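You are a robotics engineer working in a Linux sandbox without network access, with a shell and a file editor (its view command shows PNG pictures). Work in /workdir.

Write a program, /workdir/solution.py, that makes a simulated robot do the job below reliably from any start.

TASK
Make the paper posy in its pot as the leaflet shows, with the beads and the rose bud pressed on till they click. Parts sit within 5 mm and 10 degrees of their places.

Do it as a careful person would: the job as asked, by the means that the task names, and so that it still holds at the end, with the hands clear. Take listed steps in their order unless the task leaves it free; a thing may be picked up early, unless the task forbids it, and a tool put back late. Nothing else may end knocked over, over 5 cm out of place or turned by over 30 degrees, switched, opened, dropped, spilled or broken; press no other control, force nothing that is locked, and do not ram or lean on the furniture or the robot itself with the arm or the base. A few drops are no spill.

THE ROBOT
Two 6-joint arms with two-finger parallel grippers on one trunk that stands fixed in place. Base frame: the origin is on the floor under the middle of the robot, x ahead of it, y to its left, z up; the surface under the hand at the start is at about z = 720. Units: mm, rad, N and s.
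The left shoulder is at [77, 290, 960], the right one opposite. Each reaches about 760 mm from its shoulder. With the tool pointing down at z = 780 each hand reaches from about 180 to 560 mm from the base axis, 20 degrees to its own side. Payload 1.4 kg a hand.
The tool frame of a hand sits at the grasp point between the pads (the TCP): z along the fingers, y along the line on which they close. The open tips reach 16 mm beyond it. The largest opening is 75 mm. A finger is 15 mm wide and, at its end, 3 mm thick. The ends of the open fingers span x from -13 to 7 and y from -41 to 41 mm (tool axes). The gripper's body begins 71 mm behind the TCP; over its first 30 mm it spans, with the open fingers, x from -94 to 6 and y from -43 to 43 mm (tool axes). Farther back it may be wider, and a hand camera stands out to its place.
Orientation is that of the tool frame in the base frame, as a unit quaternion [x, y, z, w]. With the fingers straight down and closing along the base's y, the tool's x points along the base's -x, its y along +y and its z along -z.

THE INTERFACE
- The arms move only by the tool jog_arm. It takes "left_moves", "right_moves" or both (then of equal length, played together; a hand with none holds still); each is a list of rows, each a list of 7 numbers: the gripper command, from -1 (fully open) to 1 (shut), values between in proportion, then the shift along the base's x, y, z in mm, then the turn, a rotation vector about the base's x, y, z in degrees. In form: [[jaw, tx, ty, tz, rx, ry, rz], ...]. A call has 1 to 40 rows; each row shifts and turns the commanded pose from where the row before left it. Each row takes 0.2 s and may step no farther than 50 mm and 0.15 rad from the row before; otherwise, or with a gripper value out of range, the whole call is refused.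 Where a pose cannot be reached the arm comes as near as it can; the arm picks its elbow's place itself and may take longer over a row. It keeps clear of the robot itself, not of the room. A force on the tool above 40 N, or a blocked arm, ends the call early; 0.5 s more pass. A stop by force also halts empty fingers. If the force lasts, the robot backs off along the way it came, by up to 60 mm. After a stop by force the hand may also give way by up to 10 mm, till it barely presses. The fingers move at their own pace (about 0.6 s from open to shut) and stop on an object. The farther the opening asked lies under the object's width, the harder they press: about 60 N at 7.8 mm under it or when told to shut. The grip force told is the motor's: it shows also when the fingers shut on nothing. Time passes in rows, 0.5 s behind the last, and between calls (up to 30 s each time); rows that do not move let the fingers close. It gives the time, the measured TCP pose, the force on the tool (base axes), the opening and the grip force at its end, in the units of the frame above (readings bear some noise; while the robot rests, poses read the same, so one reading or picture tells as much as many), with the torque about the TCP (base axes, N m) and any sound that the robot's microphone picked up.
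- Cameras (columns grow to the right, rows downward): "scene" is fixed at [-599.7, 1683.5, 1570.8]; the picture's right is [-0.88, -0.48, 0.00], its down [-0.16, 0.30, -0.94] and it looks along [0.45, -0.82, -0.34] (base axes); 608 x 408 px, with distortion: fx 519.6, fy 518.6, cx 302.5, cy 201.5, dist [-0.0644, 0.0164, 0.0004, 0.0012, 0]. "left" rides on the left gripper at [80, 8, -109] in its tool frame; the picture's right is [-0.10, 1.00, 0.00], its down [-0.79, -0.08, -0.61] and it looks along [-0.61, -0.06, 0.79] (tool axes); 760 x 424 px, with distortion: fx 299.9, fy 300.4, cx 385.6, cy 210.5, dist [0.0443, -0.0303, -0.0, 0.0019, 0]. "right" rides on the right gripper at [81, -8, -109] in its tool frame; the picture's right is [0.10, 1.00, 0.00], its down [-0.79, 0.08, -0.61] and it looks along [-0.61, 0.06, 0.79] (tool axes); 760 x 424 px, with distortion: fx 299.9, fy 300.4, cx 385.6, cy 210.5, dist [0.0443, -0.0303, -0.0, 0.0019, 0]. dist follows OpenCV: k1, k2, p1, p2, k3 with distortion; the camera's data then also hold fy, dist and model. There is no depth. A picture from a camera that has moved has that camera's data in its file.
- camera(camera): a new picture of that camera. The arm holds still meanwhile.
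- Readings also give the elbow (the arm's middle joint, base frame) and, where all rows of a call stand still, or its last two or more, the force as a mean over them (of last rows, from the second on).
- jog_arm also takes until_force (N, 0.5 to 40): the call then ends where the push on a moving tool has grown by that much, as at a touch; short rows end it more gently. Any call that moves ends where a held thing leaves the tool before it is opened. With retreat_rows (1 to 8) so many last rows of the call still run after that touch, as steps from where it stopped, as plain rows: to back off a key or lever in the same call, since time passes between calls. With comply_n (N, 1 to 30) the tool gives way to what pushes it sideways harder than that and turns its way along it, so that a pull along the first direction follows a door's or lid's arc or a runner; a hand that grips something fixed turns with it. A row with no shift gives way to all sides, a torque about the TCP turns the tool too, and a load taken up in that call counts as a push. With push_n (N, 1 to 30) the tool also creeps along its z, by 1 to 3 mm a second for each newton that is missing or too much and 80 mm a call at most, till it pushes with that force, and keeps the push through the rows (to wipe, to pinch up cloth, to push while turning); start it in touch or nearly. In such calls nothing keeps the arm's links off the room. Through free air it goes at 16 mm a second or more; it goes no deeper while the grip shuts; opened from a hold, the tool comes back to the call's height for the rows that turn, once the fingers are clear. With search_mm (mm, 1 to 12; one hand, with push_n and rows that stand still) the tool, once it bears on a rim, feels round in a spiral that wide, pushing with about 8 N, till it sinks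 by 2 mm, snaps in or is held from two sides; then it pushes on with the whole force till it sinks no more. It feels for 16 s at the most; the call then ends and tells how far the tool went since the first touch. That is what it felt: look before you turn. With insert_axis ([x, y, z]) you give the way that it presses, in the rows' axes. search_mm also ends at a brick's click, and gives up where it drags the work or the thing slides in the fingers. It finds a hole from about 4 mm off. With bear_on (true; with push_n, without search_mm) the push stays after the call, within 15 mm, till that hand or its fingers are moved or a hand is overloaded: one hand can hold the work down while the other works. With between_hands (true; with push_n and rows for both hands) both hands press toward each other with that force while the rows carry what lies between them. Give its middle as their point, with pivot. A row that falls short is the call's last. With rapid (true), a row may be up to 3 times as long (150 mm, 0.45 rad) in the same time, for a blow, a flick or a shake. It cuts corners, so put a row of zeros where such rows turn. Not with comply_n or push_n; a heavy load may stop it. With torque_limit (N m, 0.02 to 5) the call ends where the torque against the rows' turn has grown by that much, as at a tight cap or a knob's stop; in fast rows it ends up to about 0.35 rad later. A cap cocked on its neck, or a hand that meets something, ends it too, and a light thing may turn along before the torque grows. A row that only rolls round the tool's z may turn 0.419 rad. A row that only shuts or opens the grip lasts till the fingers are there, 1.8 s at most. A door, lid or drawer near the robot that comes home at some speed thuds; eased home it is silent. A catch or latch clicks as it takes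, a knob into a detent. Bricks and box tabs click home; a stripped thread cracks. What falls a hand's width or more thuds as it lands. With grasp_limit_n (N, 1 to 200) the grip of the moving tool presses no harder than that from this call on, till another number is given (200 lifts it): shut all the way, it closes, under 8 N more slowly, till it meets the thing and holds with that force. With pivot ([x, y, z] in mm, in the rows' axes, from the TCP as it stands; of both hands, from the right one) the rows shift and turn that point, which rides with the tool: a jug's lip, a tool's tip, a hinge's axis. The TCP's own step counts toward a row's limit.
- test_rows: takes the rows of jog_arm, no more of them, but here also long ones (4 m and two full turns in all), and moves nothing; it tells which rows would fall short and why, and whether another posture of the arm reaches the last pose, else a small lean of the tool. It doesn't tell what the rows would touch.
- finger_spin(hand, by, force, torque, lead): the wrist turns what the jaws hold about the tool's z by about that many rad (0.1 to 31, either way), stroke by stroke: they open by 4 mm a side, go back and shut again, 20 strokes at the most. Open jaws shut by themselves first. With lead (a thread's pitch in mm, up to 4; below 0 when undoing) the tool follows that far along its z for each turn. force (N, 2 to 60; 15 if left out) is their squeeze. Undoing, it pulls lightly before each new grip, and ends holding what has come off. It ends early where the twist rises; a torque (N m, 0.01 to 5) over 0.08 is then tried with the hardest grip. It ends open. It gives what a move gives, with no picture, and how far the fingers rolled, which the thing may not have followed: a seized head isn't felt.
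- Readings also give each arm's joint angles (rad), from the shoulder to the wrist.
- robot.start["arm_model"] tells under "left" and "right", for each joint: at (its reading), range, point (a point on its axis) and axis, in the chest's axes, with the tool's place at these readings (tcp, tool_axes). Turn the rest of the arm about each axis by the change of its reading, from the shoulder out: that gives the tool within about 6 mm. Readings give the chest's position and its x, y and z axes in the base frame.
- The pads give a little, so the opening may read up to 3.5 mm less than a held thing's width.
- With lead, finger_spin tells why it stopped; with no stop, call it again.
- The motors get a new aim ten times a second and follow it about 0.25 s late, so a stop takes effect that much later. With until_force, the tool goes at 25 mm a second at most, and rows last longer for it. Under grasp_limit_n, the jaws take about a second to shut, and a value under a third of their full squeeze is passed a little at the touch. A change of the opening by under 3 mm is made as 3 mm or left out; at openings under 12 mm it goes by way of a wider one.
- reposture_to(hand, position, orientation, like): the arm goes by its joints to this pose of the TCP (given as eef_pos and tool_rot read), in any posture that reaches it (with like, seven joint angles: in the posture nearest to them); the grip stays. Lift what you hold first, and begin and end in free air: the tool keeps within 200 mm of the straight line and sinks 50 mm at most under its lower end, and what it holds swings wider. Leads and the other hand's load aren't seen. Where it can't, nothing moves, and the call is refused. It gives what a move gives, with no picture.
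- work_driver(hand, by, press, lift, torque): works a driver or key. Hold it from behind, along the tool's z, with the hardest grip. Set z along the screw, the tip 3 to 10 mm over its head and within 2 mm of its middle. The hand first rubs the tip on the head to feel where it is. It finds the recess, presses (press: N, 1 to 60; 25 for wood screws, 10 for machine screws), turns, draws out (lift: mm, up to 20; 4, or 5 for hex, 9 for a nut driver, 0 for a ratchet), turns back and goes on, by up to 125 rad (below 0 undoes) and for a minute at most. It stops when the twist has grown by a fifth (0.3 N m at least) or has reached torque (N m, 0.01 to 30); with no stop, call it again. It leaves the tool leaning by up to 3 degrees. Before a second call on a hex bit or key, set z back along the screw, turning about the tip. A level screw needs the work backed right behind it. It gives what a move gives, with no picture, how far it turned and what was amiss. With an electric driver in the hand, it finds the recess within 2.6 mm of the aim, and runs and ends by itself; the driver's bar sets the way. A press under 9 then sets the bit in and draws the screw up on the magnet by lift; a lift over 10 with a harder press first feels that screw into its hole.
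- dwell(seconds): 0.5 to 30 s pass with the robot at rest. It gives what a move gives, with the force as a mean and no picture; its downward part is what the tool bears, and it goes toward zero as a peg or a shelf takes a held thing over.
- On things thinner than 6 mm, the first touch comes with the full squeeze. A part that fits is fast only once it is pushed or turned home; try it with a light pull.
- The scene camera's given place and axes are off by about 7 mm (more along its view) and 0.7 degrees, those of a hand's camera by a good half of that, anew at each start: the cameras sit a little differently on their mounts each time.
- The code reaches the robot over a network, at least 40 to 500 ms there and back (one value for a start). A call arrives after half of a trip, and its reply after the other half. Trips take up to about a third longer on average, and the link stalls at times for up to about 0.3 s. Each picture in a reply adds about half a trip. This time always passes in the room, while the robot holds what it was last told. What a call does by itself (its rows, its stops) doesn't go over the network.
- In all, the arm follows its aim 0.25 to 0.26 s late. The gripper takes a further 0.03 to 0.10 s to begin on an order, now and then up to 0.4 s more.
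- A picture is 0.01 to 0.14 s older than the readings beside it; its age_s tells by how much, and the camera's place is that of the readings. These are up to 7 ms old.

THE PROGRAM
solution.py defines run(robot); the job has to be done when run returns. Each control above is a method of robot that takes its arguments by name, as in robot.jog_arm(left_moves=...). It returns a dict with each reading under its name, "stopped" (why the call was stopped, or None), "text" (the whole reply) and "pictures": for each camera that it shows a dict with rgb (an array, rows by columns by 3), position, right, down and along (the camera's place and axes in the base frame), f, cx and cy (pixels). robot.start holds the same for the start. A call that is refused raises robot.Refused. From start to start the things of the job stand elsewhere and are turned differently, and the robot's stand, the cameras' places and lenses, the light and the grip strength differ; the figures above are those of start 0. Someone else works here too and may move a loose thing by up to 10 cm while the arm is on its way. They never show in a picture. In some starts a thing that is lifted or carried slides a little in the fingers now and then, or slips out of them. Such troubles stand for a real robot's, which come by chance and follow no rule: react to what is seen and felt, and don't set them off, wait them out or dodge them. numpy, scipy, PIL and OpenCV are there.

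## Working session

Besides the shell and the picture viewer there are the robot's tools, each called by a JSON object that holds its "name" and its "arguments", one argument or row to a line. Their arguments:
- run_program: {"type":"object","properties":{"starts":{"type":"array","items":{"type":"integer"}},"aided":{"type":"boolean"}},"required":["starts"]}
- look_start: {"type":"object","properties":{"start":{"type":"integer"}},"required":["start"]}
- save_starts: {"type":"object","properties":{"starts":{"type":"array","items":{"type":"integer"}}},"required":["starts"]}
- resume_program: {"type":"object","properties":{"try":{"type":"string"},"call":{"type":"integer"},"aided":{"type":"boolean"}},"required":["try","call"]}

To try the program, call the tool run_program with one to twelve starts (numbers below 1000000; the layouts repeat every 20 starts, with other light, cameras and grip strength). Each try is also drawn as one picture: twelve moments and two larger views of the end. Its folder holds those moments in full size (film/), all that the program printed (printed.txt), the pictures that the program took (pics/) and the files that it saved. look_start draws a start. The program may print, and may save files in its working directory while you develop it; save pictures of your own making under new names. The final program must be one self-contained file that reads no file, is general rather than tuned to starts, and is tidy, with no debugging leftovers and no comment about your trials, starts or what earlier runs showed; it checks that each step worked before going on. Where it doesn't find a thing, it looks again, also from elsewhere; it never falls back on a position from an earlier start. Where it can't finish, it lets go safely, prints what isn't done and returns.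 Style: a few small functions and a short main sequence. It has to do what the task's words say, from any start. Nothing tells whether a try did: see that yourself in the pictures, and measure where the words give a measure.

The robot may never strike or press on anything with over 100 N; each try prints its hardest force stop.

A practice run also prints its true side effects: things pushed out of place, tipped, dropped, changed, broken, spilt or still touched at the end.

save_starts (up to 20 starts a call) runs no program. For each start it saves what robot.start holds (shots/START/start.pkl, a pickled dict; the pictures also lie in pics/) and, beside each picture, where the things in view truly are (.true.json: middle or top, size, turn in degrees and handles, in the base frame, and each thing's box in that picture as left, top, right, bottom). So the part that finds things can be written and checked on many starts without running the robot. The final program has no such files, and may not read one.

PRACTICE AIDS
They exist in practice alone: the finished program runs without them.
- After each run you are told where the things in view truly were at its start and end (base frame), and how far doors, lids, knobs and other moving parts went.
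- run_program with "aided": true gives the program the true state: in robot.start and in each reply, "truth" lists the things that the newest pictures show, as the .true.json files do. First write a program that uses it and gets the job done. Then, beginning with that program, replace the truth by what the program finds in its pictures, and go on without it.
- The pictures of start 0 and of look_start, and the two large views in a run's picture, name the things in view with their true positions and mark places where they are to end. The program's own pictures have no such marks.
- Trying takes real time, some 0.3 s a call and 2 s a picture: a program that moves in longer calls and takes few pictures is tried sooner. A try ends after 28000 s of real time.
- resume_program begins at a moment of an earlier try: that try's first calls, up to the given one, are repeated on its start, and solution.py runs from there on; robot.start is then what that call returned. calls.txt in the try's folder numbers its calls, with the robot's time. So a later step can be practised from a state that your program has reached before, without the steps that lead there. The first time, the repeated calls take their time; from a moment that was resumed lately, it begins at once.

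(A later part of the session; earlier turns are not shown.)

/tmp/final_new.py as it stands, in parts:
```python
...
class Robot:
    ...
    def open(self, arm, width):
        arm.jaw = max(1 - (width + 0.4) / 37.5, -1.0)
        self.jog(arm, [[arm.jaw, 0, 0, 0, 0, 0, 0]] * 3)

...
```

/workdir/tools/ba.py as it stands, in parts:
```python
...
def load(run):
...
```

```bash
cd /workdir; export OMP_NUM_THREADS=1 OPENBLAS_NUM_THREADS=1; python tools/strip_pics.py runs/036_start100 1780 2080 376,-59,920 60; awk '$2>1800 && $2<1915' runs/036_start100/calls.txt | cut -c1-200
```

```text
32
782 1804.7 s jog_arm
783 1806.5 s jog_arm
784 1808.3 s jog_arm
785 1810.1 s jog_arm
786 1811.7 s jog_arm
787 1814.1 s jog_arm
788 1814.6 s camera
789 1815.3 s camera
790 1823.8 s jog_arm
791 1825.3 s jog_arm
792 1831.4 s jog_arm
793 1831.9 s camera
794 1834.6 s jog_arm
795 1836.0 s jog_arm
796 1836.5 s camera
797 1838.6 s jog_arm
798 1842.8 s jog_arm
799 1844.1 s jog_arm
800 1847.1 s jog_arm
801 1847.6 s camera
802 1857.0 s jog_arm
803 1858.6 s jog_arm
804 1859.1 s camera
805 1861.1 s jog_arm
806 1869.8 s jog_arm
807 1870.3 s camera
808 1871.0 s camera
809 1874.9 s jog_arm
810 1876.3 s jog_arm
811 1876.7 s camera
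812 1877.4 s camera
813 1880.7 s jog_arm
814 1882.1 s jog_arm
815 1883.5 s jog_arm
816 1884.9 s jog_arm
817 1886.3 s jog_arm
818 1887.7 s jog_arm
819 1889.0 s jog_arm
820 1890.4 s jog_arm
821 1892.4 s jog_arm
822 1892.9 s camera
823 1893.6 s camera
824 1897.0 s jog_arm
825 1898.9 s jog_arm
826 1900.5 s jog_arm
827 1902.3 s jog_arm
828 1904.1 s jog_arm
829 1905.9 s jog_arm
830 1908.2 s jog_arm
831 1908.7 s camera
832 1909.5 s camera
833 1914.8 s jog_arm
```

View /workdir/view/strip.png

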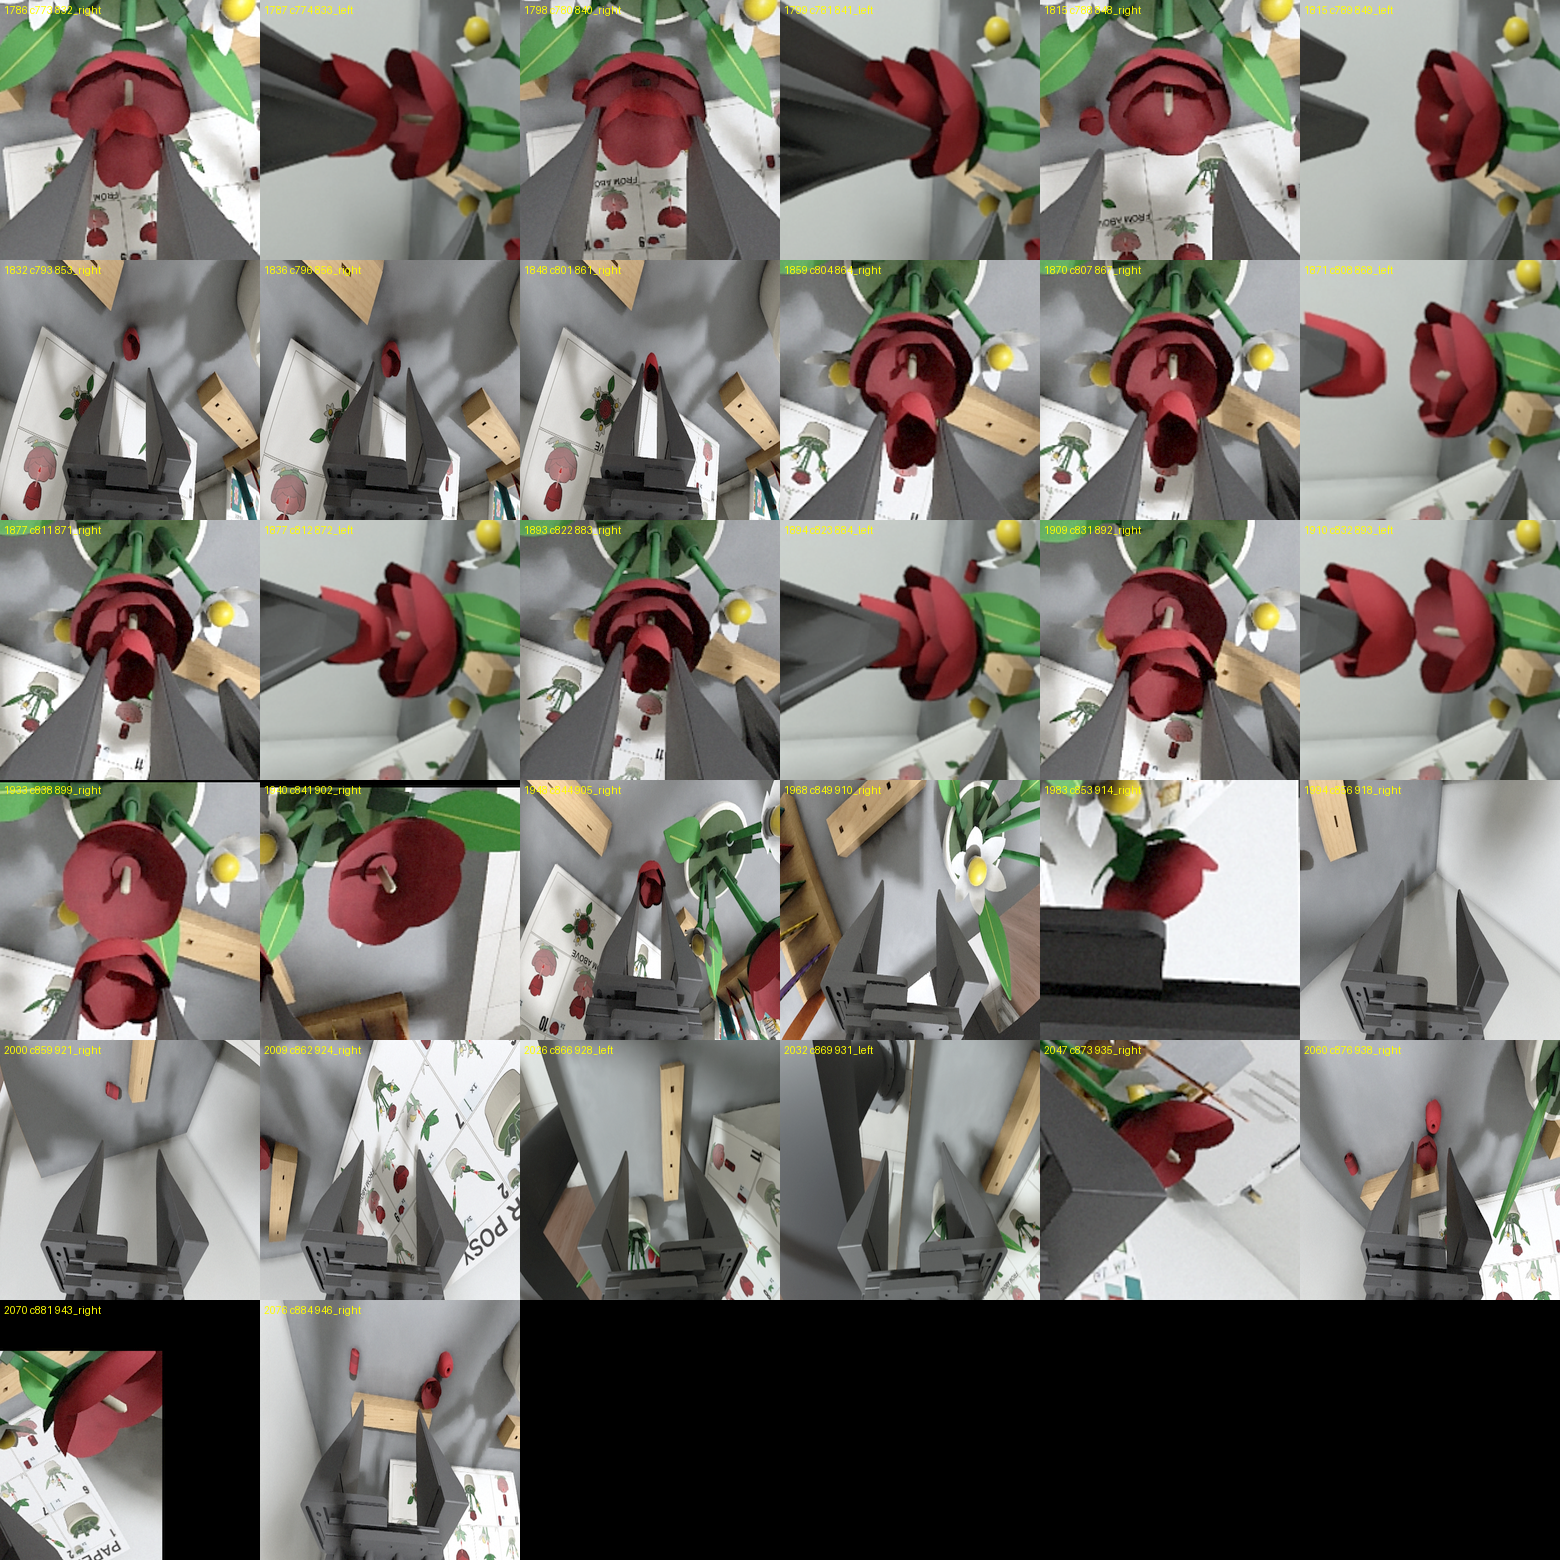

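```bash
cd /workdir; export OMP_NUM_THREADS=1 OPENBLAS_NUM_THREADS=1; python tools/strip_pics.py runs/036_start100 1875 1935 376,-59,925 45 390; grep -n "class Fitting" -A260 solution.py | cut -c1-170
```

```text
7
1982:class Fitting:
1983-    """One hand brings a part to its seat while the other one's camera watches from the side."""
1984-
1985-    def __init__(self, scene, arm, seat, goal):
1986-        self.scene, self.robot, self.thing, self.seat, self.arm = scene, scene.robot, arm.held, seat, arm
1987-        goal = inverse(seat.pose) @ goal
1988-        self.drop, self.spin, self.hold, self.clicks = goal[2, 3], pose(axes=goal[:3, :3]), arm.held.local, scene.robot.clicks
1989-        self.aim = (0, 0)
1990-
1991-    @property
1992-    def axis(self):
1993-        return self.seat.pose[:3, 2]
1994-
1995-    @property
1996-    def height(self):
1997-        return self.seat.offset(self.thing)[1]
1998-
1999-    def tool_for(self, height, x=0.0, y=0.0):
2000-        return self.seat.pose @ shift(*self.aim) @ shift(x, y, height) @ self.spin @ inverse(self.thing.local)
2001-
2002-    def watch(self):
2003-        scene, seat, other = self.scene, self.seat, self.robot.other(self.arm)
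2004-        tools = np.array([self.tool_for(height) for height in (seat.entry, self.drop, self.drop + 45)])
2005-        mouth = carry(seat.pose, seat.entry * Z)
2006-        own = unit(np.cross(self.axis, (tools[0] @ self.arm.mount)[:3, 3] - mouth))
2007-
2008-        def cost(directions):
2009-            return 3 * abs(directions @ self.axis - 0.3) + 8 * (1 - abs(directions @ own)) ** 2
2010-
2011-        spread(scene, other, 75)
2012-        marks = [mouth + self.axis, mouth + 6 * self.axis]
2013-        move_to_view(scene, other, plan_view(scene, other, marks, cost, [self.thing, *self.hosts()], self.arm.reach(tools)))
2014-
2015-    def hosts(self):
2016-        """The pot, and the stem with what is on it."""
2017-        host = self.seat.host
2018-        on_it = [thing for thing in self.scene.placed([self.thing]) if thing.parent is host is not self.scene.pot]
2019-        return list(dict.fromkeys([self.scene.pot, host, *on_it]))
2020-
2021-    def measure(self):
2022-        scene, thing, seat = self.scene, self.thing, self.seat
2023-        views = own, side = self.robot.look(self.arm), self.robot.look(self.robot.other(self.arm))
2024-        scene.pot.local = inverse(scene.bench) @ pose(scene.match(own, self.hosts(), [2.5, 2.5, 1]).x) @ scene.pot.pose
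2025-        moved = scene.match(side, self.hosts(), [3, 3, 3]).x
2026-        side.camera, side.jaws = pose(-moved) @ side.camera, side.jaws - moved
2027-        own.give, side.give = 0.3, 1.2
2028-        if seat.host is scene.long_stem:
2029-            scene.search(seat.host, views, SWAYS, 0.33, self.hosts()[2:])
2030-        local, held = thing.local, thing.parent is self.arm
2031-        buried = held and seat.clicks and self.height < seat.entry - 1.4
2032-        if held and not buried:
2033-            scene.search(thing, views, SLIDES, 0.4, least=0.36)
2034-        if not buried:
2035-            scene.search(thing, views, SLIPS if held else HEIGHTS, least=SURE)
2036-        things = [*self.hosts(), thing]
2037-        supports = scene.refine(things, views)
2038-        if max(supports[:-1]) < 0.2:
2039-            doubt(scene, scene.pot, scene.pot.local)
2040-        if supports[-1] < 0.17 and thing.shown and not buried:
2041-            doubt(scene, thing, local)
2042-        if held and thing.has_turned(self.hold):
2043-            raise Trouble(f"the {thing.name} has turned in the fingers")
2044-
2045-    def hover(self, height, tolerance):
2046-        across = np.diag([1, 1, 0.3]) @ self.seat.pose[:3, :3].T
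2047-        self.robot.settle(self.arm, self.tool_for(height), tolerance, self.thing.local[:3, 3], across)
2048-
2049-    def advance(self):
2050-        """Goes on by a step so short that it presses only lightly where it is blocked."""
2051-        goal = self.tool_for(max(min(self.height, self.seat.entry) - 3, self.drop))
2052-        self.robot.follow(self.arm, straight(self.arm, self.arm.tool, goal, 1.5))
2053-
2054-    def rub(self, radius):
2055-        angles = np.arange(16) * np.pi / 4
2056-        ring = radius * np.minimum(np.sin(angles / 4) * 2, 1) * np.array([np.cos(angles), np.sin(angles)])
2057-        self.arm.push = -2.5 * self.axis
2058-        self.robot.follow(self.arm, self.arm.reach(np.array([self.tool_for(self.seat.entry - 1, *xy) for xy in ring.T])))
2059-        self.arm.push = np.zeros(3)
2060-
2061-    def feed(self):
2062-        """Feeds the part in; where a firmly held one bears on the rim, it is rubbed round on it."""
2063-        self.advance()
2064-        for radius in (0, 0.9, 1.6, 0):
2065-            if self.height < self.seat.entry - 3:
2066-                break
2067-            if radius and self.height > self.seat.entry - 1.4 and not self.arm.grip.soft:
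2068-                self.rub(radius)
2069-            self.advance()
2070-
2071-    def enter(self):
2072-        entry = self.seat.entry
2073-        go(self.scene, self.arm, self.arm.reach(self.tool_for(entry + 20)))
2074-        check_pot(self.scene, self.robot.look(self.arm))
2075-        self.watch()
2076-        self.measure()
2077-        for aim in AIMS:
2078-            self.aim = aim
2079-            self.hover(entry + 3, 0.8)
2080-            self.measure()
2081-            self.hover(entry + 1.5, 0.45)
2082-            self.feed()
2083-            self.measure()
2084-            aside, height, _ = self.seat.offset(self.thing)
2085-            if height < entry - 2 and aside < 2:
2086-                self.aim = (0, 0)
2087-                return
2088-            self.hover(entry + 6, 2)
2089-        self.thing.doubts += 1
2090-        raise Trouble(f"the {self.thing.name} doesn't go in")
2091-
2092-    def lower(self):
2093-        self.robot.settle(self.arm, self.tool_for(self.drop), 1.5, self.thing.local[:3, 3], self.axis[None], 2)
2094-
2095-    def press(self):
2096-        with contextlib.suppress(Trouble):
2097-            press(self.robot, self.arm, self.tool_for(0), self.axis)
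2098-        self.arm.push = np.zeros(3)
2099-        self.seat.clicked = self.robot.clicks > self.clicks
2100-
2101-    def unwedge(self, rise=7):
2102-        """Drops a cup, rises a little and narrows the fingers, so that the cup round it doesn't come up with them."""
2103-        let_go(self.scene, self.arm, self.axis, rise)
2104-        self.robot.open(self.arm, self.arm.grip.width - 1)
2105-        return rise
2106-
2107-    def leave(self):
2108-        scene, thing, seat = self.scene, self.thing, self.seat
2109-        fingertips = carry(inverse(seat.pose), carry(self.arm.tool, 15 * Z))[2]
2110-        place = seat.pose if thing.form in (SHORT_STEM, LONG_STEM) else seat.pose @ self.spin
2111-        thing.attach(seat.host, place, RELEASED_GIVE)
2112-        length = max(self.drop + thing.height - fingertips + 14, 30)
2113-        if thing in scene.cups[1:]:
2114-            length -= self.unwedge()
2115-        let_go(scene, self.arm, self.axis, length, 1.5 if thing is scene.bud else 3)
2116-        self.measure()
2117-        thing.attach(seat.host, thing.pose, SEATED_GIVE)
2118-
2119-
2120-def fit_on(scene, thing, seat, plan):
2121-    fetch(scene, thing, plan)
2122-    fitting = Fitting(scene, plan.arm, seat, plan.goal)
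2123-    fitting.enter()
2124-    (fitting.press if thing.form is BEAD else fitting.lower)()
2125-    fitting.leave()
2126-
2127-
2128-def put_back(scene, arm):
2129-    """Stands a held leaf or stem in its rack again, by feel."""
2130-    thing, seat = arm.held, Seat(scene.racks, inverse(scene.bench) @ arm.held.last, 21)
2131-    fitting = Fitting(scene, arm, seat, seat.goals(1)[0])
2132-    park(scene, scene.robot.other(arm))
2133-    go(scene, arm, arm.reach(fitting.tool_for(LIFT)))
2134-    for _ in range(5):
2135-        fitting.hover(seat.entry + 2, 0.5)
2136-        fitting.feed()
2137-        if fitting.height < seat.entry - 3:
2138-            fitting.lower()
2139-            thing.attach(scene.racks, seat.pose, RACKED_GIVE)
2140-            return let_go(scene, arm, fitting.axis, LIFT + 15)
2141-    raise Trouble(f"the {thing.name} doesn't go back into its rack")
2142-
2143-
2144-def bring_home(scene, thing, seat):
2145-    """Takes hold of a part that is on its way in already, and pushes it home or presses it on."""
2146-    grip = BUD_FROM_ABOVE if thing is scene.bud else GRIPS[thing.form]
2147-    goal = seat.nearest_goal(0 if seat.clicks else seat.drops[-1] / 2, thing.pose)
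2148-    plan = plan_move(scene, thing, goal[None], seat.pose[:3, 2], (8, 20), grip)
2149-    if plan is None:
2150-        raise Trouble(f"there is no way to bring the {thing.name} home")
2151-    take(scene, thing, plan)
2152-    fitting = Fitting(scene, plan.arm, seat, plan.goal)
2153-    fitting.watch()
2154-    (fitting.press if seat.clicks else fitting.lower)()
2155-    fitting.leave()
2156-
2157-
2158-# ---------------------------------------------------------------- the job
2159-
2160-def steps_of(scene):
2161-    """The leaflet's steps in their order: for each, the parts and their seats."""
2162-    def socket(mouth, spins=ANY_TURN):
2163-        return Seat(scene.pot, mouth @ shift(z=-22), 22, spins=spins)
2164-
2165-    def pin(stem, height, drops, **more):
2166-        return Seat(stem, shift(z=height), stem.height - height, drops, **more)
2167-
2168-    rose = zip([scene.calyx, *scene.cups], (102, 105.5, 109.5, 113.5), ((2, 5, 8), (2, 5, 8), (11, 13), (10, 11)))
2169-    return [(scene.leaves, [socket(mouth, (0, 180)) for mouth in FLAT_SOCKETS]),
2170-            (scene.stems, [socket(mouth) for mouth in ROUND_SOCKETS]),
2171-            (scene.flowers, [pin(stem, 75, (1.5, 3, 5), spins=range(0, 360, 60)) for stem in scene.stems]),
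2172-            (scene.beads, [pin(stem, 80, (1,), clicks=True) for stem in scene.stems]),
2173-            ([scene.long_stem], [socket(MIDDLE_SOCKET)]),
2174-            *[([thing], [pin(scene.long_stem, height, drops)]) for thing, height, drops in rose],
2175-            ([scene.bud], [pin(scene.long_stem, 117.5, (8, 9), clicks=True)])]
2176-
2177-
2178-def rehearse(scene, steps):
2179-    """Seats the parts in thought, and tells whether the hands can do that."""
2180-    for things, seats in steps:
2181-        if things[0] in scene.loose:
2182-            fits = ((thing, seat, plan_free_fit(scene, thing, seat)) for thing, seat in zip(things, seats))
2183-        else:
2184-            fits = pair_off(scene, things, seats)
2185-        for thing, seat, plan in fits:
2186-            if merit_of(plan) < 9:
2187-                return False
2188-            thing.attach(seat.host, seat.pose)
2189-    return True
2190-
2191-
2192-def choose_pot_place(scene, steps):
2193-    """Where the pot is to stand: near the robot, with a round socket facing the right arm."""
2194-    places, room = room_on_table(scene, scene.loose)
2195-    spots, right, left = places[:, :3, 3], *scene.robot.arms
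2196-    crowd = sum(1 - ramp(np.linalg.norm((spots - thing.centre)[:, :2], axis=1), 90, 130) for thing in scene.loose[1:])
2197-    costs = abs(distance_from(right, spots) - 380) + np.maximum(distance_from(left, spots) - 520, 0) + 20 * crowd
2198-    costs += 2 * np.maximum(370 - spots[:, 0], 0) - np.minimum(room, 100)
2199-    for place in spread_out(places, np.where(room > 65, costs, np.inf), 25, 20):
2200-        outward = inverse(scene.bench)[:3, :3] @ (place - foot_of(1))[:3, 3]
2201-        place = place @ turn(Z * np.arctan2(outward[1], outward[0])) @ about(Z, 60)
2202-        with scene.imagined():
2203-            for thing in scene.loose:
2204-                thing.lose()
2205-            scene.lay(scene.pot, place)
2206-            for leaf, seat in zip(*steps[0]):
2207-                leaf.attach(scene.pot, seat.pose)
2208-            if rehearse(scene, steps[1:4]):
2209-                return place
2210-    raise Trouble("there is no place for the pot")
2211-
2212-
2213-def recover(scene):
2214-    """After trouble: notes what has slipped from the fingers, and draws the hands back."""
2215-    robot = scene.robot
2216-    for arm in robot.arms:
2217-        thing = arm.held
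2218-        robot.jog(arm, [[arm.jaw, 0, 0, 0, 0, 0, 0]] * 5)
2219-        if thing is not None and not grips(arm, arm.grip):
2220-            thing.lose()
2221-            arm.held = None
2222-        if arm.held is not scene.pot:
2223-            arm.push = np.zeros(3)
2224-        if arm.held is None and arm.jaw > 0.99:
2225-            robot.open(arm, min(arm.opening + 14, 75))
2226-        if scene.space().gap(arm, arm.joints, arm.opening, arm.carried)[0] < 10:
2227-            back = arm.tool @ shift(z=-30) if arm.held is None else arm.tool @ pose(30 * arm.held.local[:3, 2])
2228-            path = straight(arm, arm.tool, back)
2229-            robot.follow(arm, [arm.joints, *path[arm.slack(path) > 0.05]])
2230-
2231-
2232-def attempt(scene, action):
2233-    """What the action returns; None after trouble, from which the hands are drawn back."""
2234-    try:
2235-        return action()
2236-    except Trouble as trouble:
2237-        print(f"At {scene.robot.time:.0f} s: {trouble}.")
2238-    with contextlib.suppress(Trouble):
2239-        recover(scene)
2240-    return None
2241-
2242-
```

View /workdir/view/strip.png

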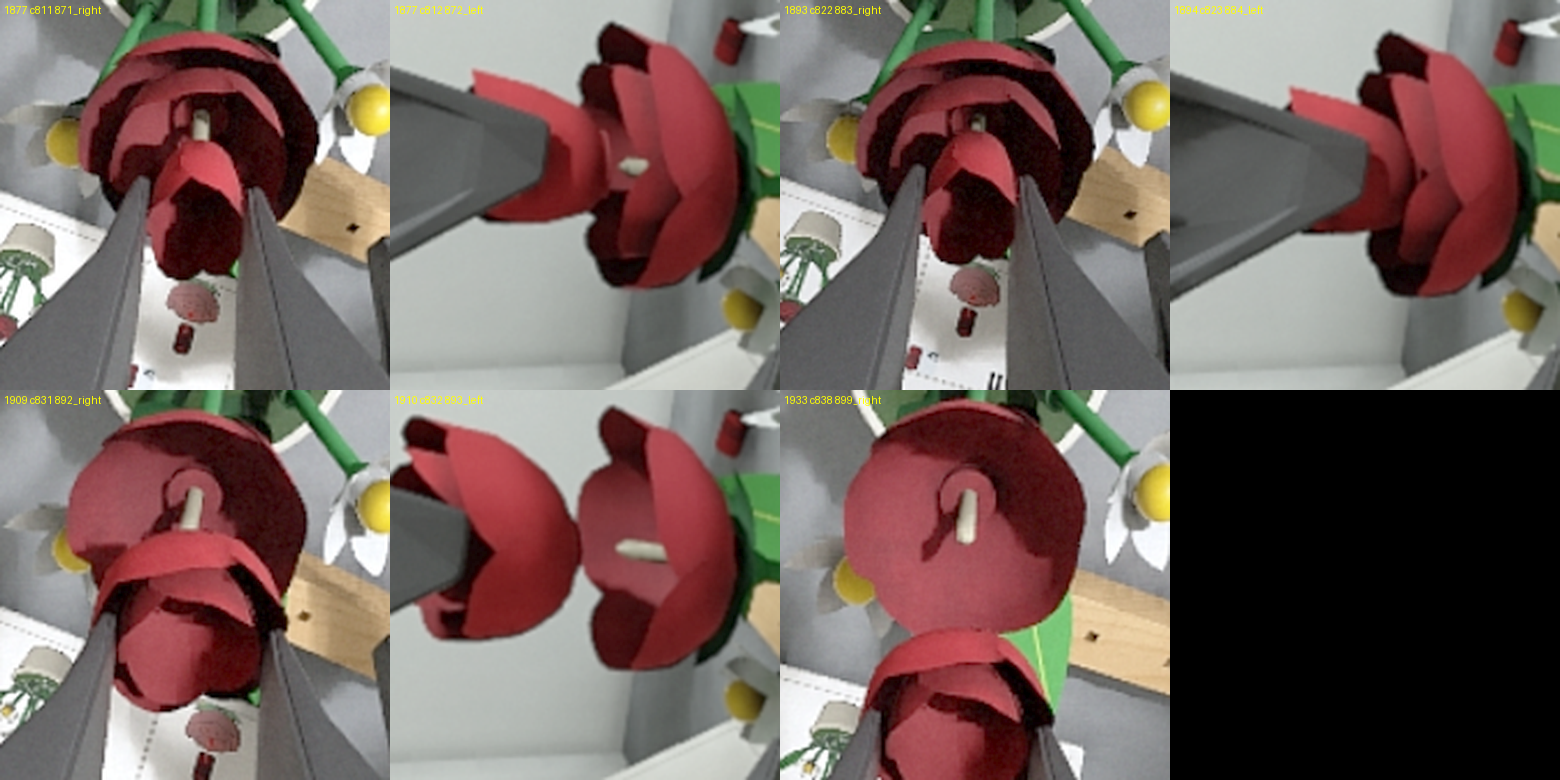

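```bash
cd /workdir; grep -n "^def let_go" -A32 solution.py | cut -c1-170; grep -n "CUP" solution.py | cut -c1-220; grep -n "^class Grip" -A40 solution.py | cut -c1-170; grep -n "    def open" -A16 solution.py | cut -c1-170; grep -n "^def grips" -A10 solution.py; ls runs/036_start100
```

```text
1871:def let_go(scene, arm, way, length, spare=3):
1872-    """Opens the fingers a little and draws them off along the way."""
1873-    arm.held = None
1874-    scene.robot.open(arm, arm.grip.width + spare)
1875-    if arm.opening < arm.grip.width + 0.8:
1876-        scene.robot.open(arm, arm.grip.width + spare + 1.5)
1877-    scene.robot.follow(arm, straight(arm, arm.tool, pose(way * length) @ arm.tool), rest=2)
1878-
1879-
1880-def set_down(scene, arm, goal, height):
1881-    robot, thing, up = scene.robot, arm.held, scene.bench[:3, 2]
1882-    go(scene, arm, arm.reach(pose(up * height) @ goal @ inverse(thing.local)))
1883-    local, view = thing.local, robot.look(arm)
1884-    check_neighbours(scene, view, thing)
1885-    with contextlib.suppress(Trouble):
1886-        confirm(scene, thing, [view], SLIDES)
1887-    tool = goal @ inverse(local if thing.has_turned(local) else thing.local)
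1888-    robot.settle(arm, pose(up * 5) @ tool, 2)
1889-    if arm.push.any():
1890-        robot.follow(arm, straight(arm, arm.tool, tool, 2))
1891-        arm.push, arm.bias = np.zeros(3), np.zeros(6)
1892-    robot.settle(arm, tool, 1.5, tries=2)
1893-    scene.lay(thing, goal)
1894-    let_go(scene, arm, arm.grip.ways(up, arm.tool), arm.grip.lengths[-1], 9)
1895-    confirm(scene, thing, [robot.look(arm)], SHIFTS)
1896-
1897-
1898-def fetch(scene, thing, plan, height=LIFT):
1899-    if plan.arm.held is not thing:
1900-        way = plan.grip.ways(scene.way_to(thing), thing.pose @ plan.hold)
1901-        take(scene, thing, plan)
1902-        lift(scene, plan.arm, way * min(height, plan.grip.lengths[-1]))
1903-
208:LARGE_CUP = bowl(RED, 4, 5, (2, 0), (26.4, -0.5), (28.5, 25.8), 0.88, 1.9)
209:MIDDLE_CUP = bowl(RED, 4, 5, (4.2, 0), (21.7, 2), (20.85, 25.6), 0.89, 2.3)
210:SMALL_CUP = bowl(RED, 4, 4, (4, 0), (14.3, -0.4), (14.3, 24.3), 0.91, 1.9)
1141:        self.cups = [new("large cup", LARGE_CUP, RED, (0, 36)), new("middle cup", MIDDLE_CUP, RED, (0, 36)),
1142:                     new("small cup", SMALL_CUP, RED, (0, 45))]
1401:    LARGE_CUP: Grip((0, 0, 20), 56, 3, 5),
1402:    MIDDLE_CUP: Grip((0, 0, 20), 42, 3, 4),
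1403:    SMALL_CUP: Grip((0, 0, 20), 28.6, 3, 4),
1355:class Grip:
1356-    """The ways to take a part: with its point contact between the fingers and depth mm from their tips, which keep
1357-    above what lies floor mm under it, at any of the turns, tilts and leans. The part is width mm wide there and is
1358-    squeezed with force N; the fingers come open by one of the spares more. An awkward grip is come to aslant, the
1359-    others along the part's axis."""
1360-
1361-    def __init__(self, contact, width, force, depth, turns=ANY_TURN, tilts=TILTS, floor=99.0, flips=(0,), frame=np.eye(4),
1362-                 spares=(18, 10)):
1363-        self.contact, self.width, self.force, self.depth, self.floor = contact, width, force, depth, floor
1364-        self.turns, self.flips, self.frame, self.soft = turns, flips, frame, force < 8
1365-        self.awkward, self.lengths, self.openings = False, SET_DOWN, np.minimum(width + np.array(spares), 75)
1366-        self.set_out(tilts, (0,))
1367-
1368-    def set_out(self, tilts, leans):
1369-        options = []
1370-        for flip, lean, tilt in itertools.product(self.flips, leans, tilts):
1371-            aside = 3.5 * np.sin(tilt * DEG) * (self.floor < 10)
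1372-            room = self.floor - 1 - (6 - abs(aside)) * np.sin(abs(tilt) * DEG) - (self.width / 2 + 5) * np.sin(abs(lean) * DEG)
1373-            reach = np.clip(room / np.cos(tilt * DEG), min(self.depth, 1.5), self.depth)
1374-            tool = pose(self.contact) @ about(Z, flip) @ about(X, lean) @ about(Y, -tilt) @ DOWN @ shift(-aside, 0, reach - 15)
1375-            options.append((tool, abs(tilt) + 2 * abs(lean)))
1376-        tools, tilts = map(np.array, zip(*options))
1377-        self.tools = np.concatenate([self.frame @ about(Z, spin) @ tools for spin in self.turns])
1378-        self.tilts = np.tile(tilts, len(self.turns))
1379-
1380-    def stretched(self, leans):
1381-        """The same grip with many more attitudes, for a part that is hard to get at."""
1382-        grip = copy.copy(self)
1383-        grip.awkward, grip.lengths, grip.turns = True, (10, 25), range(0, 360, 6) if self.turns is ANY_TURN else self.turns
1384-        grip.openings = np.r_[self.openings, self.width + 6]
1385-        grip.set_out(range(-46, 57, 4), leans)
1386-        return grip
1387-
1388-    def ways(self, way, tools):
1389-        """The directions from which the hand comes to these poses, for a part that comes away along the given one."""
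1390-        _, across, along = np.moveaxis(tools[..., :3, :3], -1, 0)
1391-        return unit(way - across * (across @ way)[..., None] - along) if self.awkward else way
1392-
1393-
1394-GRIPS = {
1395-    POT: Grip((0, 0, 81), 11.6, 60, 4, tilts=(0, 15, 30, 42)),
653:    def open(self, arm, width):
654-        arm.jaw = max(1 - (width + 0.4) / 37.5, -1.0)
655-        self.jog(arm, [[arm.jaw, 0, 0, 0, 0, 0, 0]] * 3)
656-
657-    def shut(self, arm, force):
658-        arm.jaw = 1.0
659-        for count in (9, 2, 4, 4):
660-            before = arm.opening
661-            self.jog(arm, [[arm.jaw, 0, 0, 0, 0, 0, 0]] * count, grasp_limit_n=force)
662-            if before - arm.opening < 0.5:
663-                break
664-
665-    def look(self, arm):
666-        picture = self.link.camera(camera=arm.name)["pictures"][arm.name]
667-        view = View(picture, arm.tool @ arm.mount, gripper(round(arm.opening)).triangles(arm.tool))
668-        view.arm, view.posture, view.tool, view.picture = arm, arm.posture, arm.tool, picture
669-        view.other_hand = gripper(round(self.other(arm).opening)).triangles(self.other(arm).tool)
1817:def grips(arm, grip):
1818-    """Whether the fingers stand as far apart as the part is wide."""
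1819-    return max(0.3 * grip.width, grip.width - (0.45 * grip.width if grip.soft else 4.5)) < arm.opening < grip.width + 2.5
1820-
1821-
1822-def sight(scene, thing, view):
1823-    """Corrects the pose of a thing that is about to be taken; a part of the posy goes by its neighbours too."""
1824-    if thing not in scene.pot.family()[1:]:
1825-        return confirm(scene, thing, [view], SHIFTS if thing in scene.loose else SHIFTS[:1])
1826-    check_pot(scene, view)
1827-    things = [scene.pot, *(thing if thing.parent is scene.pot else thing.parent).family()]
calls.txt
film
film.png
pics
printed.txt
solution.py
```

```bash
cd /workdir; cat > solution.py <<'E'
import numpy as np
def run(robot):
    def tell(tag, r):
        print(tag, np.round(r["right_eef_pos"],1), r["right_width"], r["right_grip_force"], r["right_force"], np.round(r["right_tool_rot"],3))
    def jaw(w): return 1-(w+0.4)/37.5
    def look():
        robot.camera(camera="left"); robot.camera(camera="right")
    tell("start", robot.start); look()
    tell("open", robot.jog_arm(right_moves=[[jaw(31.6),0,0,0,0,0,0]]*3)); look()
    tell("rise", robot.jog_arm(right_moves=[[jaw(31.6),0,0,3.5,0,0,0]]*2+[[jaw(31.6),0,0,0,0,0,0]]*2)); look()
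    tell("narrow", robot.jog_arm(right_moves=[[jaw(27.6),0,0,0,0,0,0]]*3)); look()
    tell("open", robot.jog_arm(right_moves=[[jaw(31.6),0,0,0,0,0,0]]*3)); look()
    tell("rise", robot.jog_arm(right_moves=[[jaw(31.6),0,0,5,0,0,0]]*5+[[jaw(31.6),0,0,0,0,0,0]]*2)); look()
E
grep -n "    def follow" -A48 dev/saved/final_036.py | cut -c1-170; grep -n "    def settle" -A28 dev/saved/final_036.py | cut -c1-170;  grep -n "^LONG_STEM" -A3 dev/saved/final_036.py | cut -c1-200; grep -n "^def take" -A45 dev/saved/final_036.py | cut -c1-170
```

```text
629:    def follow(self, arm, path, rest=1):
630-        """Runs through a list of true joint angles, one a row, with the orders ahead by friction and push."""
631-        if (arm.slack(np.array(path)) < 0).any():
632-            raise Trouble(f"the {arm.name} arm can't reach that far")
633-        orders = []
634-        for joints, step in zip(path, np.diff([arm.joints, *path], axis=0)):
635-            arm.heading = np.clip(arm.heading + step / 0.0005, -1, 1)
636-            orders.append(arm.motors_for(joints) + TRAIL * arm.heading + arm.bias + arm.deflection(joints, arm.push))
637-            if abs(joints[0] - path[-1][0]) > 4 * PLAY:
638-                arm.take_up_play(joints[0] - arm.errors[0, 0])
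639-        self.jog(arm, arm.rows_to(orders) + [[arm.jaw, 0, 0, 0, 0, 0, 0]] * rest)
640-
641-    def settle(self, arm, tool, tolerance, point=15 * Z, across=np.eye(3), tries=8):
642-        """Goes straight to a pose, and again till a point of the tool is within tolerance of its place."""
643-        for count in range(tries):
644-            self.follow(arm, straight(arm, arm.tool, tool))
645-            miss = np.linalg.norm(across @ (carry(tool, point) - carry(arm.tool, point)))
646-            if miss < tolerance * (1 + 0.15 * count):
647-                break
648-            if miss > 3 and np.linalg.norm(arm.force) > 20 + np.linalg.norm(arm.push):
649-                arm.bias = np.zeros(6)
650-                raise Trouble(f"something is in the way of the {arm.name} hand")
651-            arm.bias = arm.bias + (0.6 if miss > 3 else 0.35) * (arm.reach(tool) - arm.joints)
652-
653-    def open(self, arm, width):
654-        arm.jaw = max(1 - (width + 0.4) / 37.5, -1.0)
655-        self.jog(arm, [[arm.jaw, 0, 0, 0, 0, 0, 0]] * 3)
656-
657-    def shut(self, arm, force):
658-        arm.jaw = 1.0
659-        for count in (9, 2, 4, 4):
660-            before = arm.opening
661-            self.jog(arm, [[arm.jaw, 0, 0, 0, 0, 0, 0]] * count, grasp_limit_n=force)
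662-            if before - arm.opening < 0.5:
663-                break
664-
665-    def look(self, arm):
666-        picture = self.link.camera(camera=arm.name)["pictures"][arm.name]
667-        view = View(picture, arm.tool @ arm.mount, gripper(round(arm.opening)).triangles(arm.tool))
668-        view.arm, view.posture, view.tool, view.picture = arm, arm.posture, arm.tool, picture
669-        view.other_hand = gripper(round(self.other(arm).opening)).triangles(self.other(arm).tool)
670-        return view
671-
672-
673-# ---------------------------------------------------------------- calibration
674-
675-def find_fingers(arm, views):
676-    """Sets the camera's mount by the open fingers, which stand still in all views. Returns how sure it is."""
677-    still = dict(views[0].picture, rgb=np.median([view.raw for view in views], axis=0))
414:    def settle(self, span):
415-        merit = np.concatenate([outline.weight for outline in self.outlines])
416-        error = self.misfit(self.x)
417-        slope = np.array([(self.misfit(self.x + d) - error) / d.sum() for d in np.diag(self.sigma * 1e-3)]).T
418-        step = np.zeros(len(self.x))
419-        for scale in np.geomspace(span, max(span / 4, 0.45), 6):
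420-            weight = merit / (1 + ((error + slope @ step) / scale) ** 2) ** 2 / max(scale, 0.7) ** 2
421-            self.spread = np.linalg.inv(slope.T * weight @ slope + np.diag(self.sigma ** -2))
422-            step = -self.spread @ (slope.T * weight @ error + self.x / self.sigma ** 2)
423-        self.x = self.x + step
424-        agree = merit * (abs(error + slope @ step) < 0.9)
425-        self.counts = np.array([len(outline.weight) for outline in self.outlines])
426-        self.votes = np.array([share.sum() for share in np.split(agree, np.cumsum(self.counts)[:-1])])
427-
428-    def support(self, which=slice(None)):
429-        """The share of the expected edges that the pictures bear out."""
430-        return self.votes[which].sum() / (self.counts[which].sum() + 10)
431-
432-
433-# ---------------------------------------------------------------- the arms
434-
435-LINKS = [shift(), shift(x=20), shift(z=264), shift(245, 0, 60), shift(z=-74), shift()]
436-AXES = np.array([Z, Y, Y, Y, X, Z])
437-STRAIGHT = np.array([0, 0, 1, 1, 1, 0]) * np.pi / 2
438-DOWN = about(Y, 180)
439-FLANGE = DOWN @ shift(44, 0, 166.3)
440-LOWEST = np.array([-1.0, -0.9, 0.36, -1.52, 0.2, -2.04])
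441-HIGHEST = np.array([1.7, 2.04, 2.8, 1.52, 2.94, 2.04])
442-WEIGHTS = np.array([0, 14.4, 9.6, 4.5, 3.4, 6.9])
--
641:    def settle(self, arm, tool, tolerance, point=15 * Z, across=np.eye(3), tries=8):
642-        """Goes straight to a pose, and again till a point of the tool is within tolerance of its place."""
643-        for count in range(tries):
644-            self.follow(arm, straight(arm, arm.tool, tool))
645-            miss = np.linalg.norm(across @ (carry(tool, point) - carry(arm.tool, point)))
646-            if miss < tolerance * (1 + 0.15 * count):
647-                break
648-            if miss > 3 and np.linalg.norm(arm.force) > 20 + np.linalg.norm(arm.push):
649-                arm.bias = np.zeros(6)
650-                raise Trouble(f"something is in the way of the {arm.name} hand")
651-            arm.bias = arm.bias + (0.6 if miss > 3 else 0.35) * (arm.reach(tool) - arm.joints)
652-
653-    def open(self, arm, width):
654-        arm.jaw = max(1 - (width + 0.4) / 37.5, -1.0)
655-        self.jog(arm, [[arm.jaw, 0, 0, 0, 0, 0, 0]] * 3)
656-
657-    def shut(self, arm, force):
658-        arm.jaw = 1.0
659-        for count in (9, 2, 4, 4):
660-            before = arm.opening
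661-            self.jog(arm, [[arm.jaw, 0, 0, 0, 0, 0, 0]] * count, grasp_limit_n=force)
662-            if before - arm.opening < 0.5:
663-                break
664-
665-    def look(self, arm):
666-        picture = self.link.camera(camera=arm.name)["pictures"][arm.name]
667-        view = View(picture, arm.tool @ arm.mount, gripper(round(arm.opening)).triangles(arm.tool))
668-        view.arm, view.posture, view.tool, view.picture = arm, arm.posture, arm.tool, picture
669-        view.other_hand = gripper(round(self.other(arm).opening)).triangles(self.other(arm).tool)
1834:def take(scene, thing, plan):
1835-    """Grips the thing after a close look at it."""
1836-    robot, arm, way = scene.robot, plan.arm, plan.grip.ways(scene.way_to(thing), thing.pose @ plan.hold)
1837-    park(scene, robot.other(arm))
1838-    spread(scene, arm, plan.opening)
1839-    go(scene, arm, arm.reach(pose(way * plan.grip.lengths[-1]) @ thing.pose @ plan.hold))
1840-    sight(scene, thing, view := robot.look(arm))
1841-    check_neighbours(scene, view, thing)
1842-    if thing is scene.bud:
1843-        check_bud(scene, view)
1844-    thing.tried.append(plan.hold)
1845-    robot.settle(arm, pose(way * 14) @ thing.pose @ plan.hold, 1.5)
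1846-    sight(scene, thing, robot.look(arm))
1847-    tool = thing.pose @ plan.hold
1848-    robot.settle(arm, tool, 0.9)
1849-    robot.shut(arm, plan.grip.force)
1850-    if not grips(arm, plan.grip):
1851-        if thing.parent is scene.racks and thing in scene.loose:
1852-            thing.lose()
1853-        raise Trouble(f"the fingers missed the {thing.name}")
1854-    thing.last, thing.tried = thing.pose, []
1855-    off = (carry(inverse(arm.tool), carry(tool, 12 * Z)) - 12 * Z) * [1, 0, 1]
1856-    give = SOFT_GIVE if plan.grip.soft else BALL_GIVE if thing.form is BEAD else HELD_GIVE
1857-    thing.attach(arm, arm.tool @ pose(off) @ inverse(plan.hold), give, arm.tool @ shift(z=10))
1858-    arm.held, arm.grip = thing, plan.grip
1859-    if plan.grip.soft:
1860-        thing.shape = thing.form.squashed(plan.hold[:3, 1], min((arm.opening + 0.3) / plan.grip.width, 1))
1861-        thing.forms.append(thing.shape)
1862-
1863-
1864-def lift(scene, arm, step):
1865-    arm.push = scene.bench[:3, 2] * POT_WEIGHT * (arm.held is scene.pot)
1866-    scene.robot.settle(arm, pose(step) @ arm.tool, 4)
1867-    if arm.held.form is not LEAF:
1868-        confirm(scene, arm.held, [scene.robot.look(arm)], SLIDES)
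1869-
1870-
1871-def let_go(scene, arm, way, length, spare=3):
1872-    """Opens the fingers a little and draws them off along the way."""
1873-    arm.held = None
1874-    scene.robot.open(arm, arm.grip.width + spare)
1875-    if arm.opening < arm.grip.width + 0.8:
1876-        scene.robot.open(arm, arm.grip.width + spare + 1.5)
1877-    scene.robot.follow(arm, straight(arm, arm.tool, pose(way * length) @ arm.tool), rest=2)
1878-
1879-
```

{"name": "resume_program", "arguments": {
  "try": "036_start100",
  "call": 825
}}

```text
start 100: the program ran to its end; ended at 1917 s after 17 calls; force stops 0; side effects: none; picture: runs/037_start100/film.png
truly, at the start (base frame, mm): posy pot middle [518.0, -77.0, 763.0], turned 86.0 degrees; paper leaf middle [489.0, -257.0, 782.0], turned 0.0 degrees; paper leaf middle [489.0, -323.0, 782.0], turned 0.0 degrees; paper leaf middle [489.0, -389.0, 782.0], turned 0.0 degrees; short stem middle [490.0, 152.0, 770.0], turned -90.0 degrees; star flower middle [358.0, -331.0, 728.0], turned 110.0 degrees; short stem middle [490.0, 102.0, 770.0], turned -90.0 degrees; star flower middle [328.0, -483.0, 728.0], turned 117.0 degrees; short stem middle [490.0, 52.0, 770.0], turned -90.0 degrees; star flower middle [477.0, -464.0, 728.0], turned 164.0 degrees; long stem middle [490.0, 2.0, 791.0], turned -90.0 degrees; rose calyx middle [613.0, 180.0, 725.0], turned 120.0 degrees; large petal cup middle [365.0, -86.0, 733.0], turned -58.0 degrees; middle petal cup middle [346.0, 134.0, 733.0], turned -97.0 degrees; small petal cup middle [524.0, -186.0, 732.0], turned 71.0 degrees; yellow bead middle [382.0, -198.0, 727.0], turned 45.0 degrees
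truly, at the end (base frame, mm): posy pot middle [376.0, -59.0, 763.0], turned -113.0 degrees; paper leaf middle [386.0, -127.0, 821.0], turned 97.0 degrees; paper leaf middle [431.0, -17.0, 821.0], turned 37.0 degrees; paper leaf middle [312.0, -32.0, 821.0], turned -23.0 degrees; short stem middle [371.0, -20.0, 823.0], turned 96.0 degrees; star flower middle [369.0, -3.0, 858.0], turned 151.0 degrees; short stem middle [345.0, -82.0, 823.0], turned 24.0 degrees; star flower middle [428.0, -80.0, 858.0], turned -141.0 degrees; short stem middle [412.0, -74.0, 823.0], turned -98.0 degrees; star flower middle [331.0, -92.0, 858.0], turned 109.0 degrees; long stem middle [374.0, -59.0, 848.0], turned -102.0 degrees; rose calyx middle [375.0, -58.0, 890.0], turned 19.0 degrees; large petal cup middle [373.0, -58.0, 902.0], turned -40.0 degrees; middle petal cup middle [373.0, -59.0, 906.0], turned -137.0 degrees; small petal cup middle [373.0, -59.0, 910.0], turned 73.0 degrees; yellow bead middle [330.0, -93.0, 862.0], turned 110.0 degrees
start [371.6 -58.5 931.3] 26.9 9.5 [-1.0, -1.2, 0.2] [-0.189  0.979 -0.008  0.079]
open [372.2 -58.4 931.5] 29.8 0.0 [-1.3, -1.2, 0.8] [-0.189  0.979 -0.007  0.08 ]
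rise [371.6 -59.3 936.1] 29.8 0.1 [-1.7, -0.4, -0.7] [-0.189  0.979 -0.009  0.078]
narrow [371.7 -59.4 935.8] 27.1 0.1 [2.3, 1.2, 0.5] [-0.189  0.979 -0.009  0.078]
open [371.4 -59.1 935.8] 31.9 0.0 [0.9, 0.1, 0.7] [-0.189  0.979 -0.009  0.078]
rise [371.2 -59.9 960.7] 31.9 0.0 [-1.2, -0.5, -2.0] [-0.189  0.979 -0.009  0.077]
```

```bash
cd /workdir; cp solution.py dev/probe_release.py; cp dev/saved/final_036.py solution.py; ls runs | tail -3
```

```text
036_start74
036_start82
037_start100
```

```bash
cd /workdir; cmp solution.py dev/saved/final_036.py && echo same; ls runs/037_start100 runs/037_start100/pics | head -40; cat runs/037_start100/calls.txt | tail -20
```

```text
same
runs/037_start100:
calls.txt
film
film.png
pics
printed.txt
solution.py

runs/037_start100/pics:
888_left.json
888_left.png
889_right.json
889_right.png
891_left.json
891_left.png
892_right.json
892_right.png
894_left.json
894_left.png
895_right.json
895_right.png
897_left.json
897_left.png
898_right.json
898_right.png
900_left.json
900_left.png
901_right.json
901_right.png
903_left.json
903_left.png
904_right.json
904_right.png
823 1893.6 s camera
824 1897.0 s jog_arm
825 1898.9 s jog_arm
826 1899.4 s camera
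827 1900.1 s camera
828 1902.1 s jog_arm
829 1902.6 s camera
830 1903.2 s camera
831 1905.3 s jog_arm
832 1905.8 s camera
833 1906.5 s camera
834 1908.5 s jog_arm
835 1908.9 s camera
836 1909.6 s camera
837 1911.5 s jog_arm
838 1911.9 s camera
839 1912.6 s camera
840 1915.2 s jog_arm
841 1915.7 s camera
842 1916.4 s camera
```

```bash
cd /workdir; python - <<'E'
import glob, json, numpy as np
from PIL import Image
P=np.array([374,-59,925.]); S=260
W=Image.new('RGB',(6*S,2*S))
for k,f in enumerate(sorted(glob.glob('runs/037_start100/pics/*.png'))):
    c=json.load(open(f[:-4]+'.json')); d=P-np.array(c['position']); z=d@np.array(c['along']); fx=c['f']
    u=c['cx']+fx*(d@np.array(c['right']))/z; v=c['cy']+fx*(d@np.array(c['down']))/z; r=fx*38/z
    im=Image.open(f).convert('RGB').crop((int(u-r),int(v-r),int(u+r),int(v+r))).resize((S,S),Image.LANCZOS).point(lambda x:int(255*(x/255)**0.7))
    W.paste(im,((k//2)*S,(k%2)*S))
W.save('view/probe.png')
E
```

```text
(no output)
```

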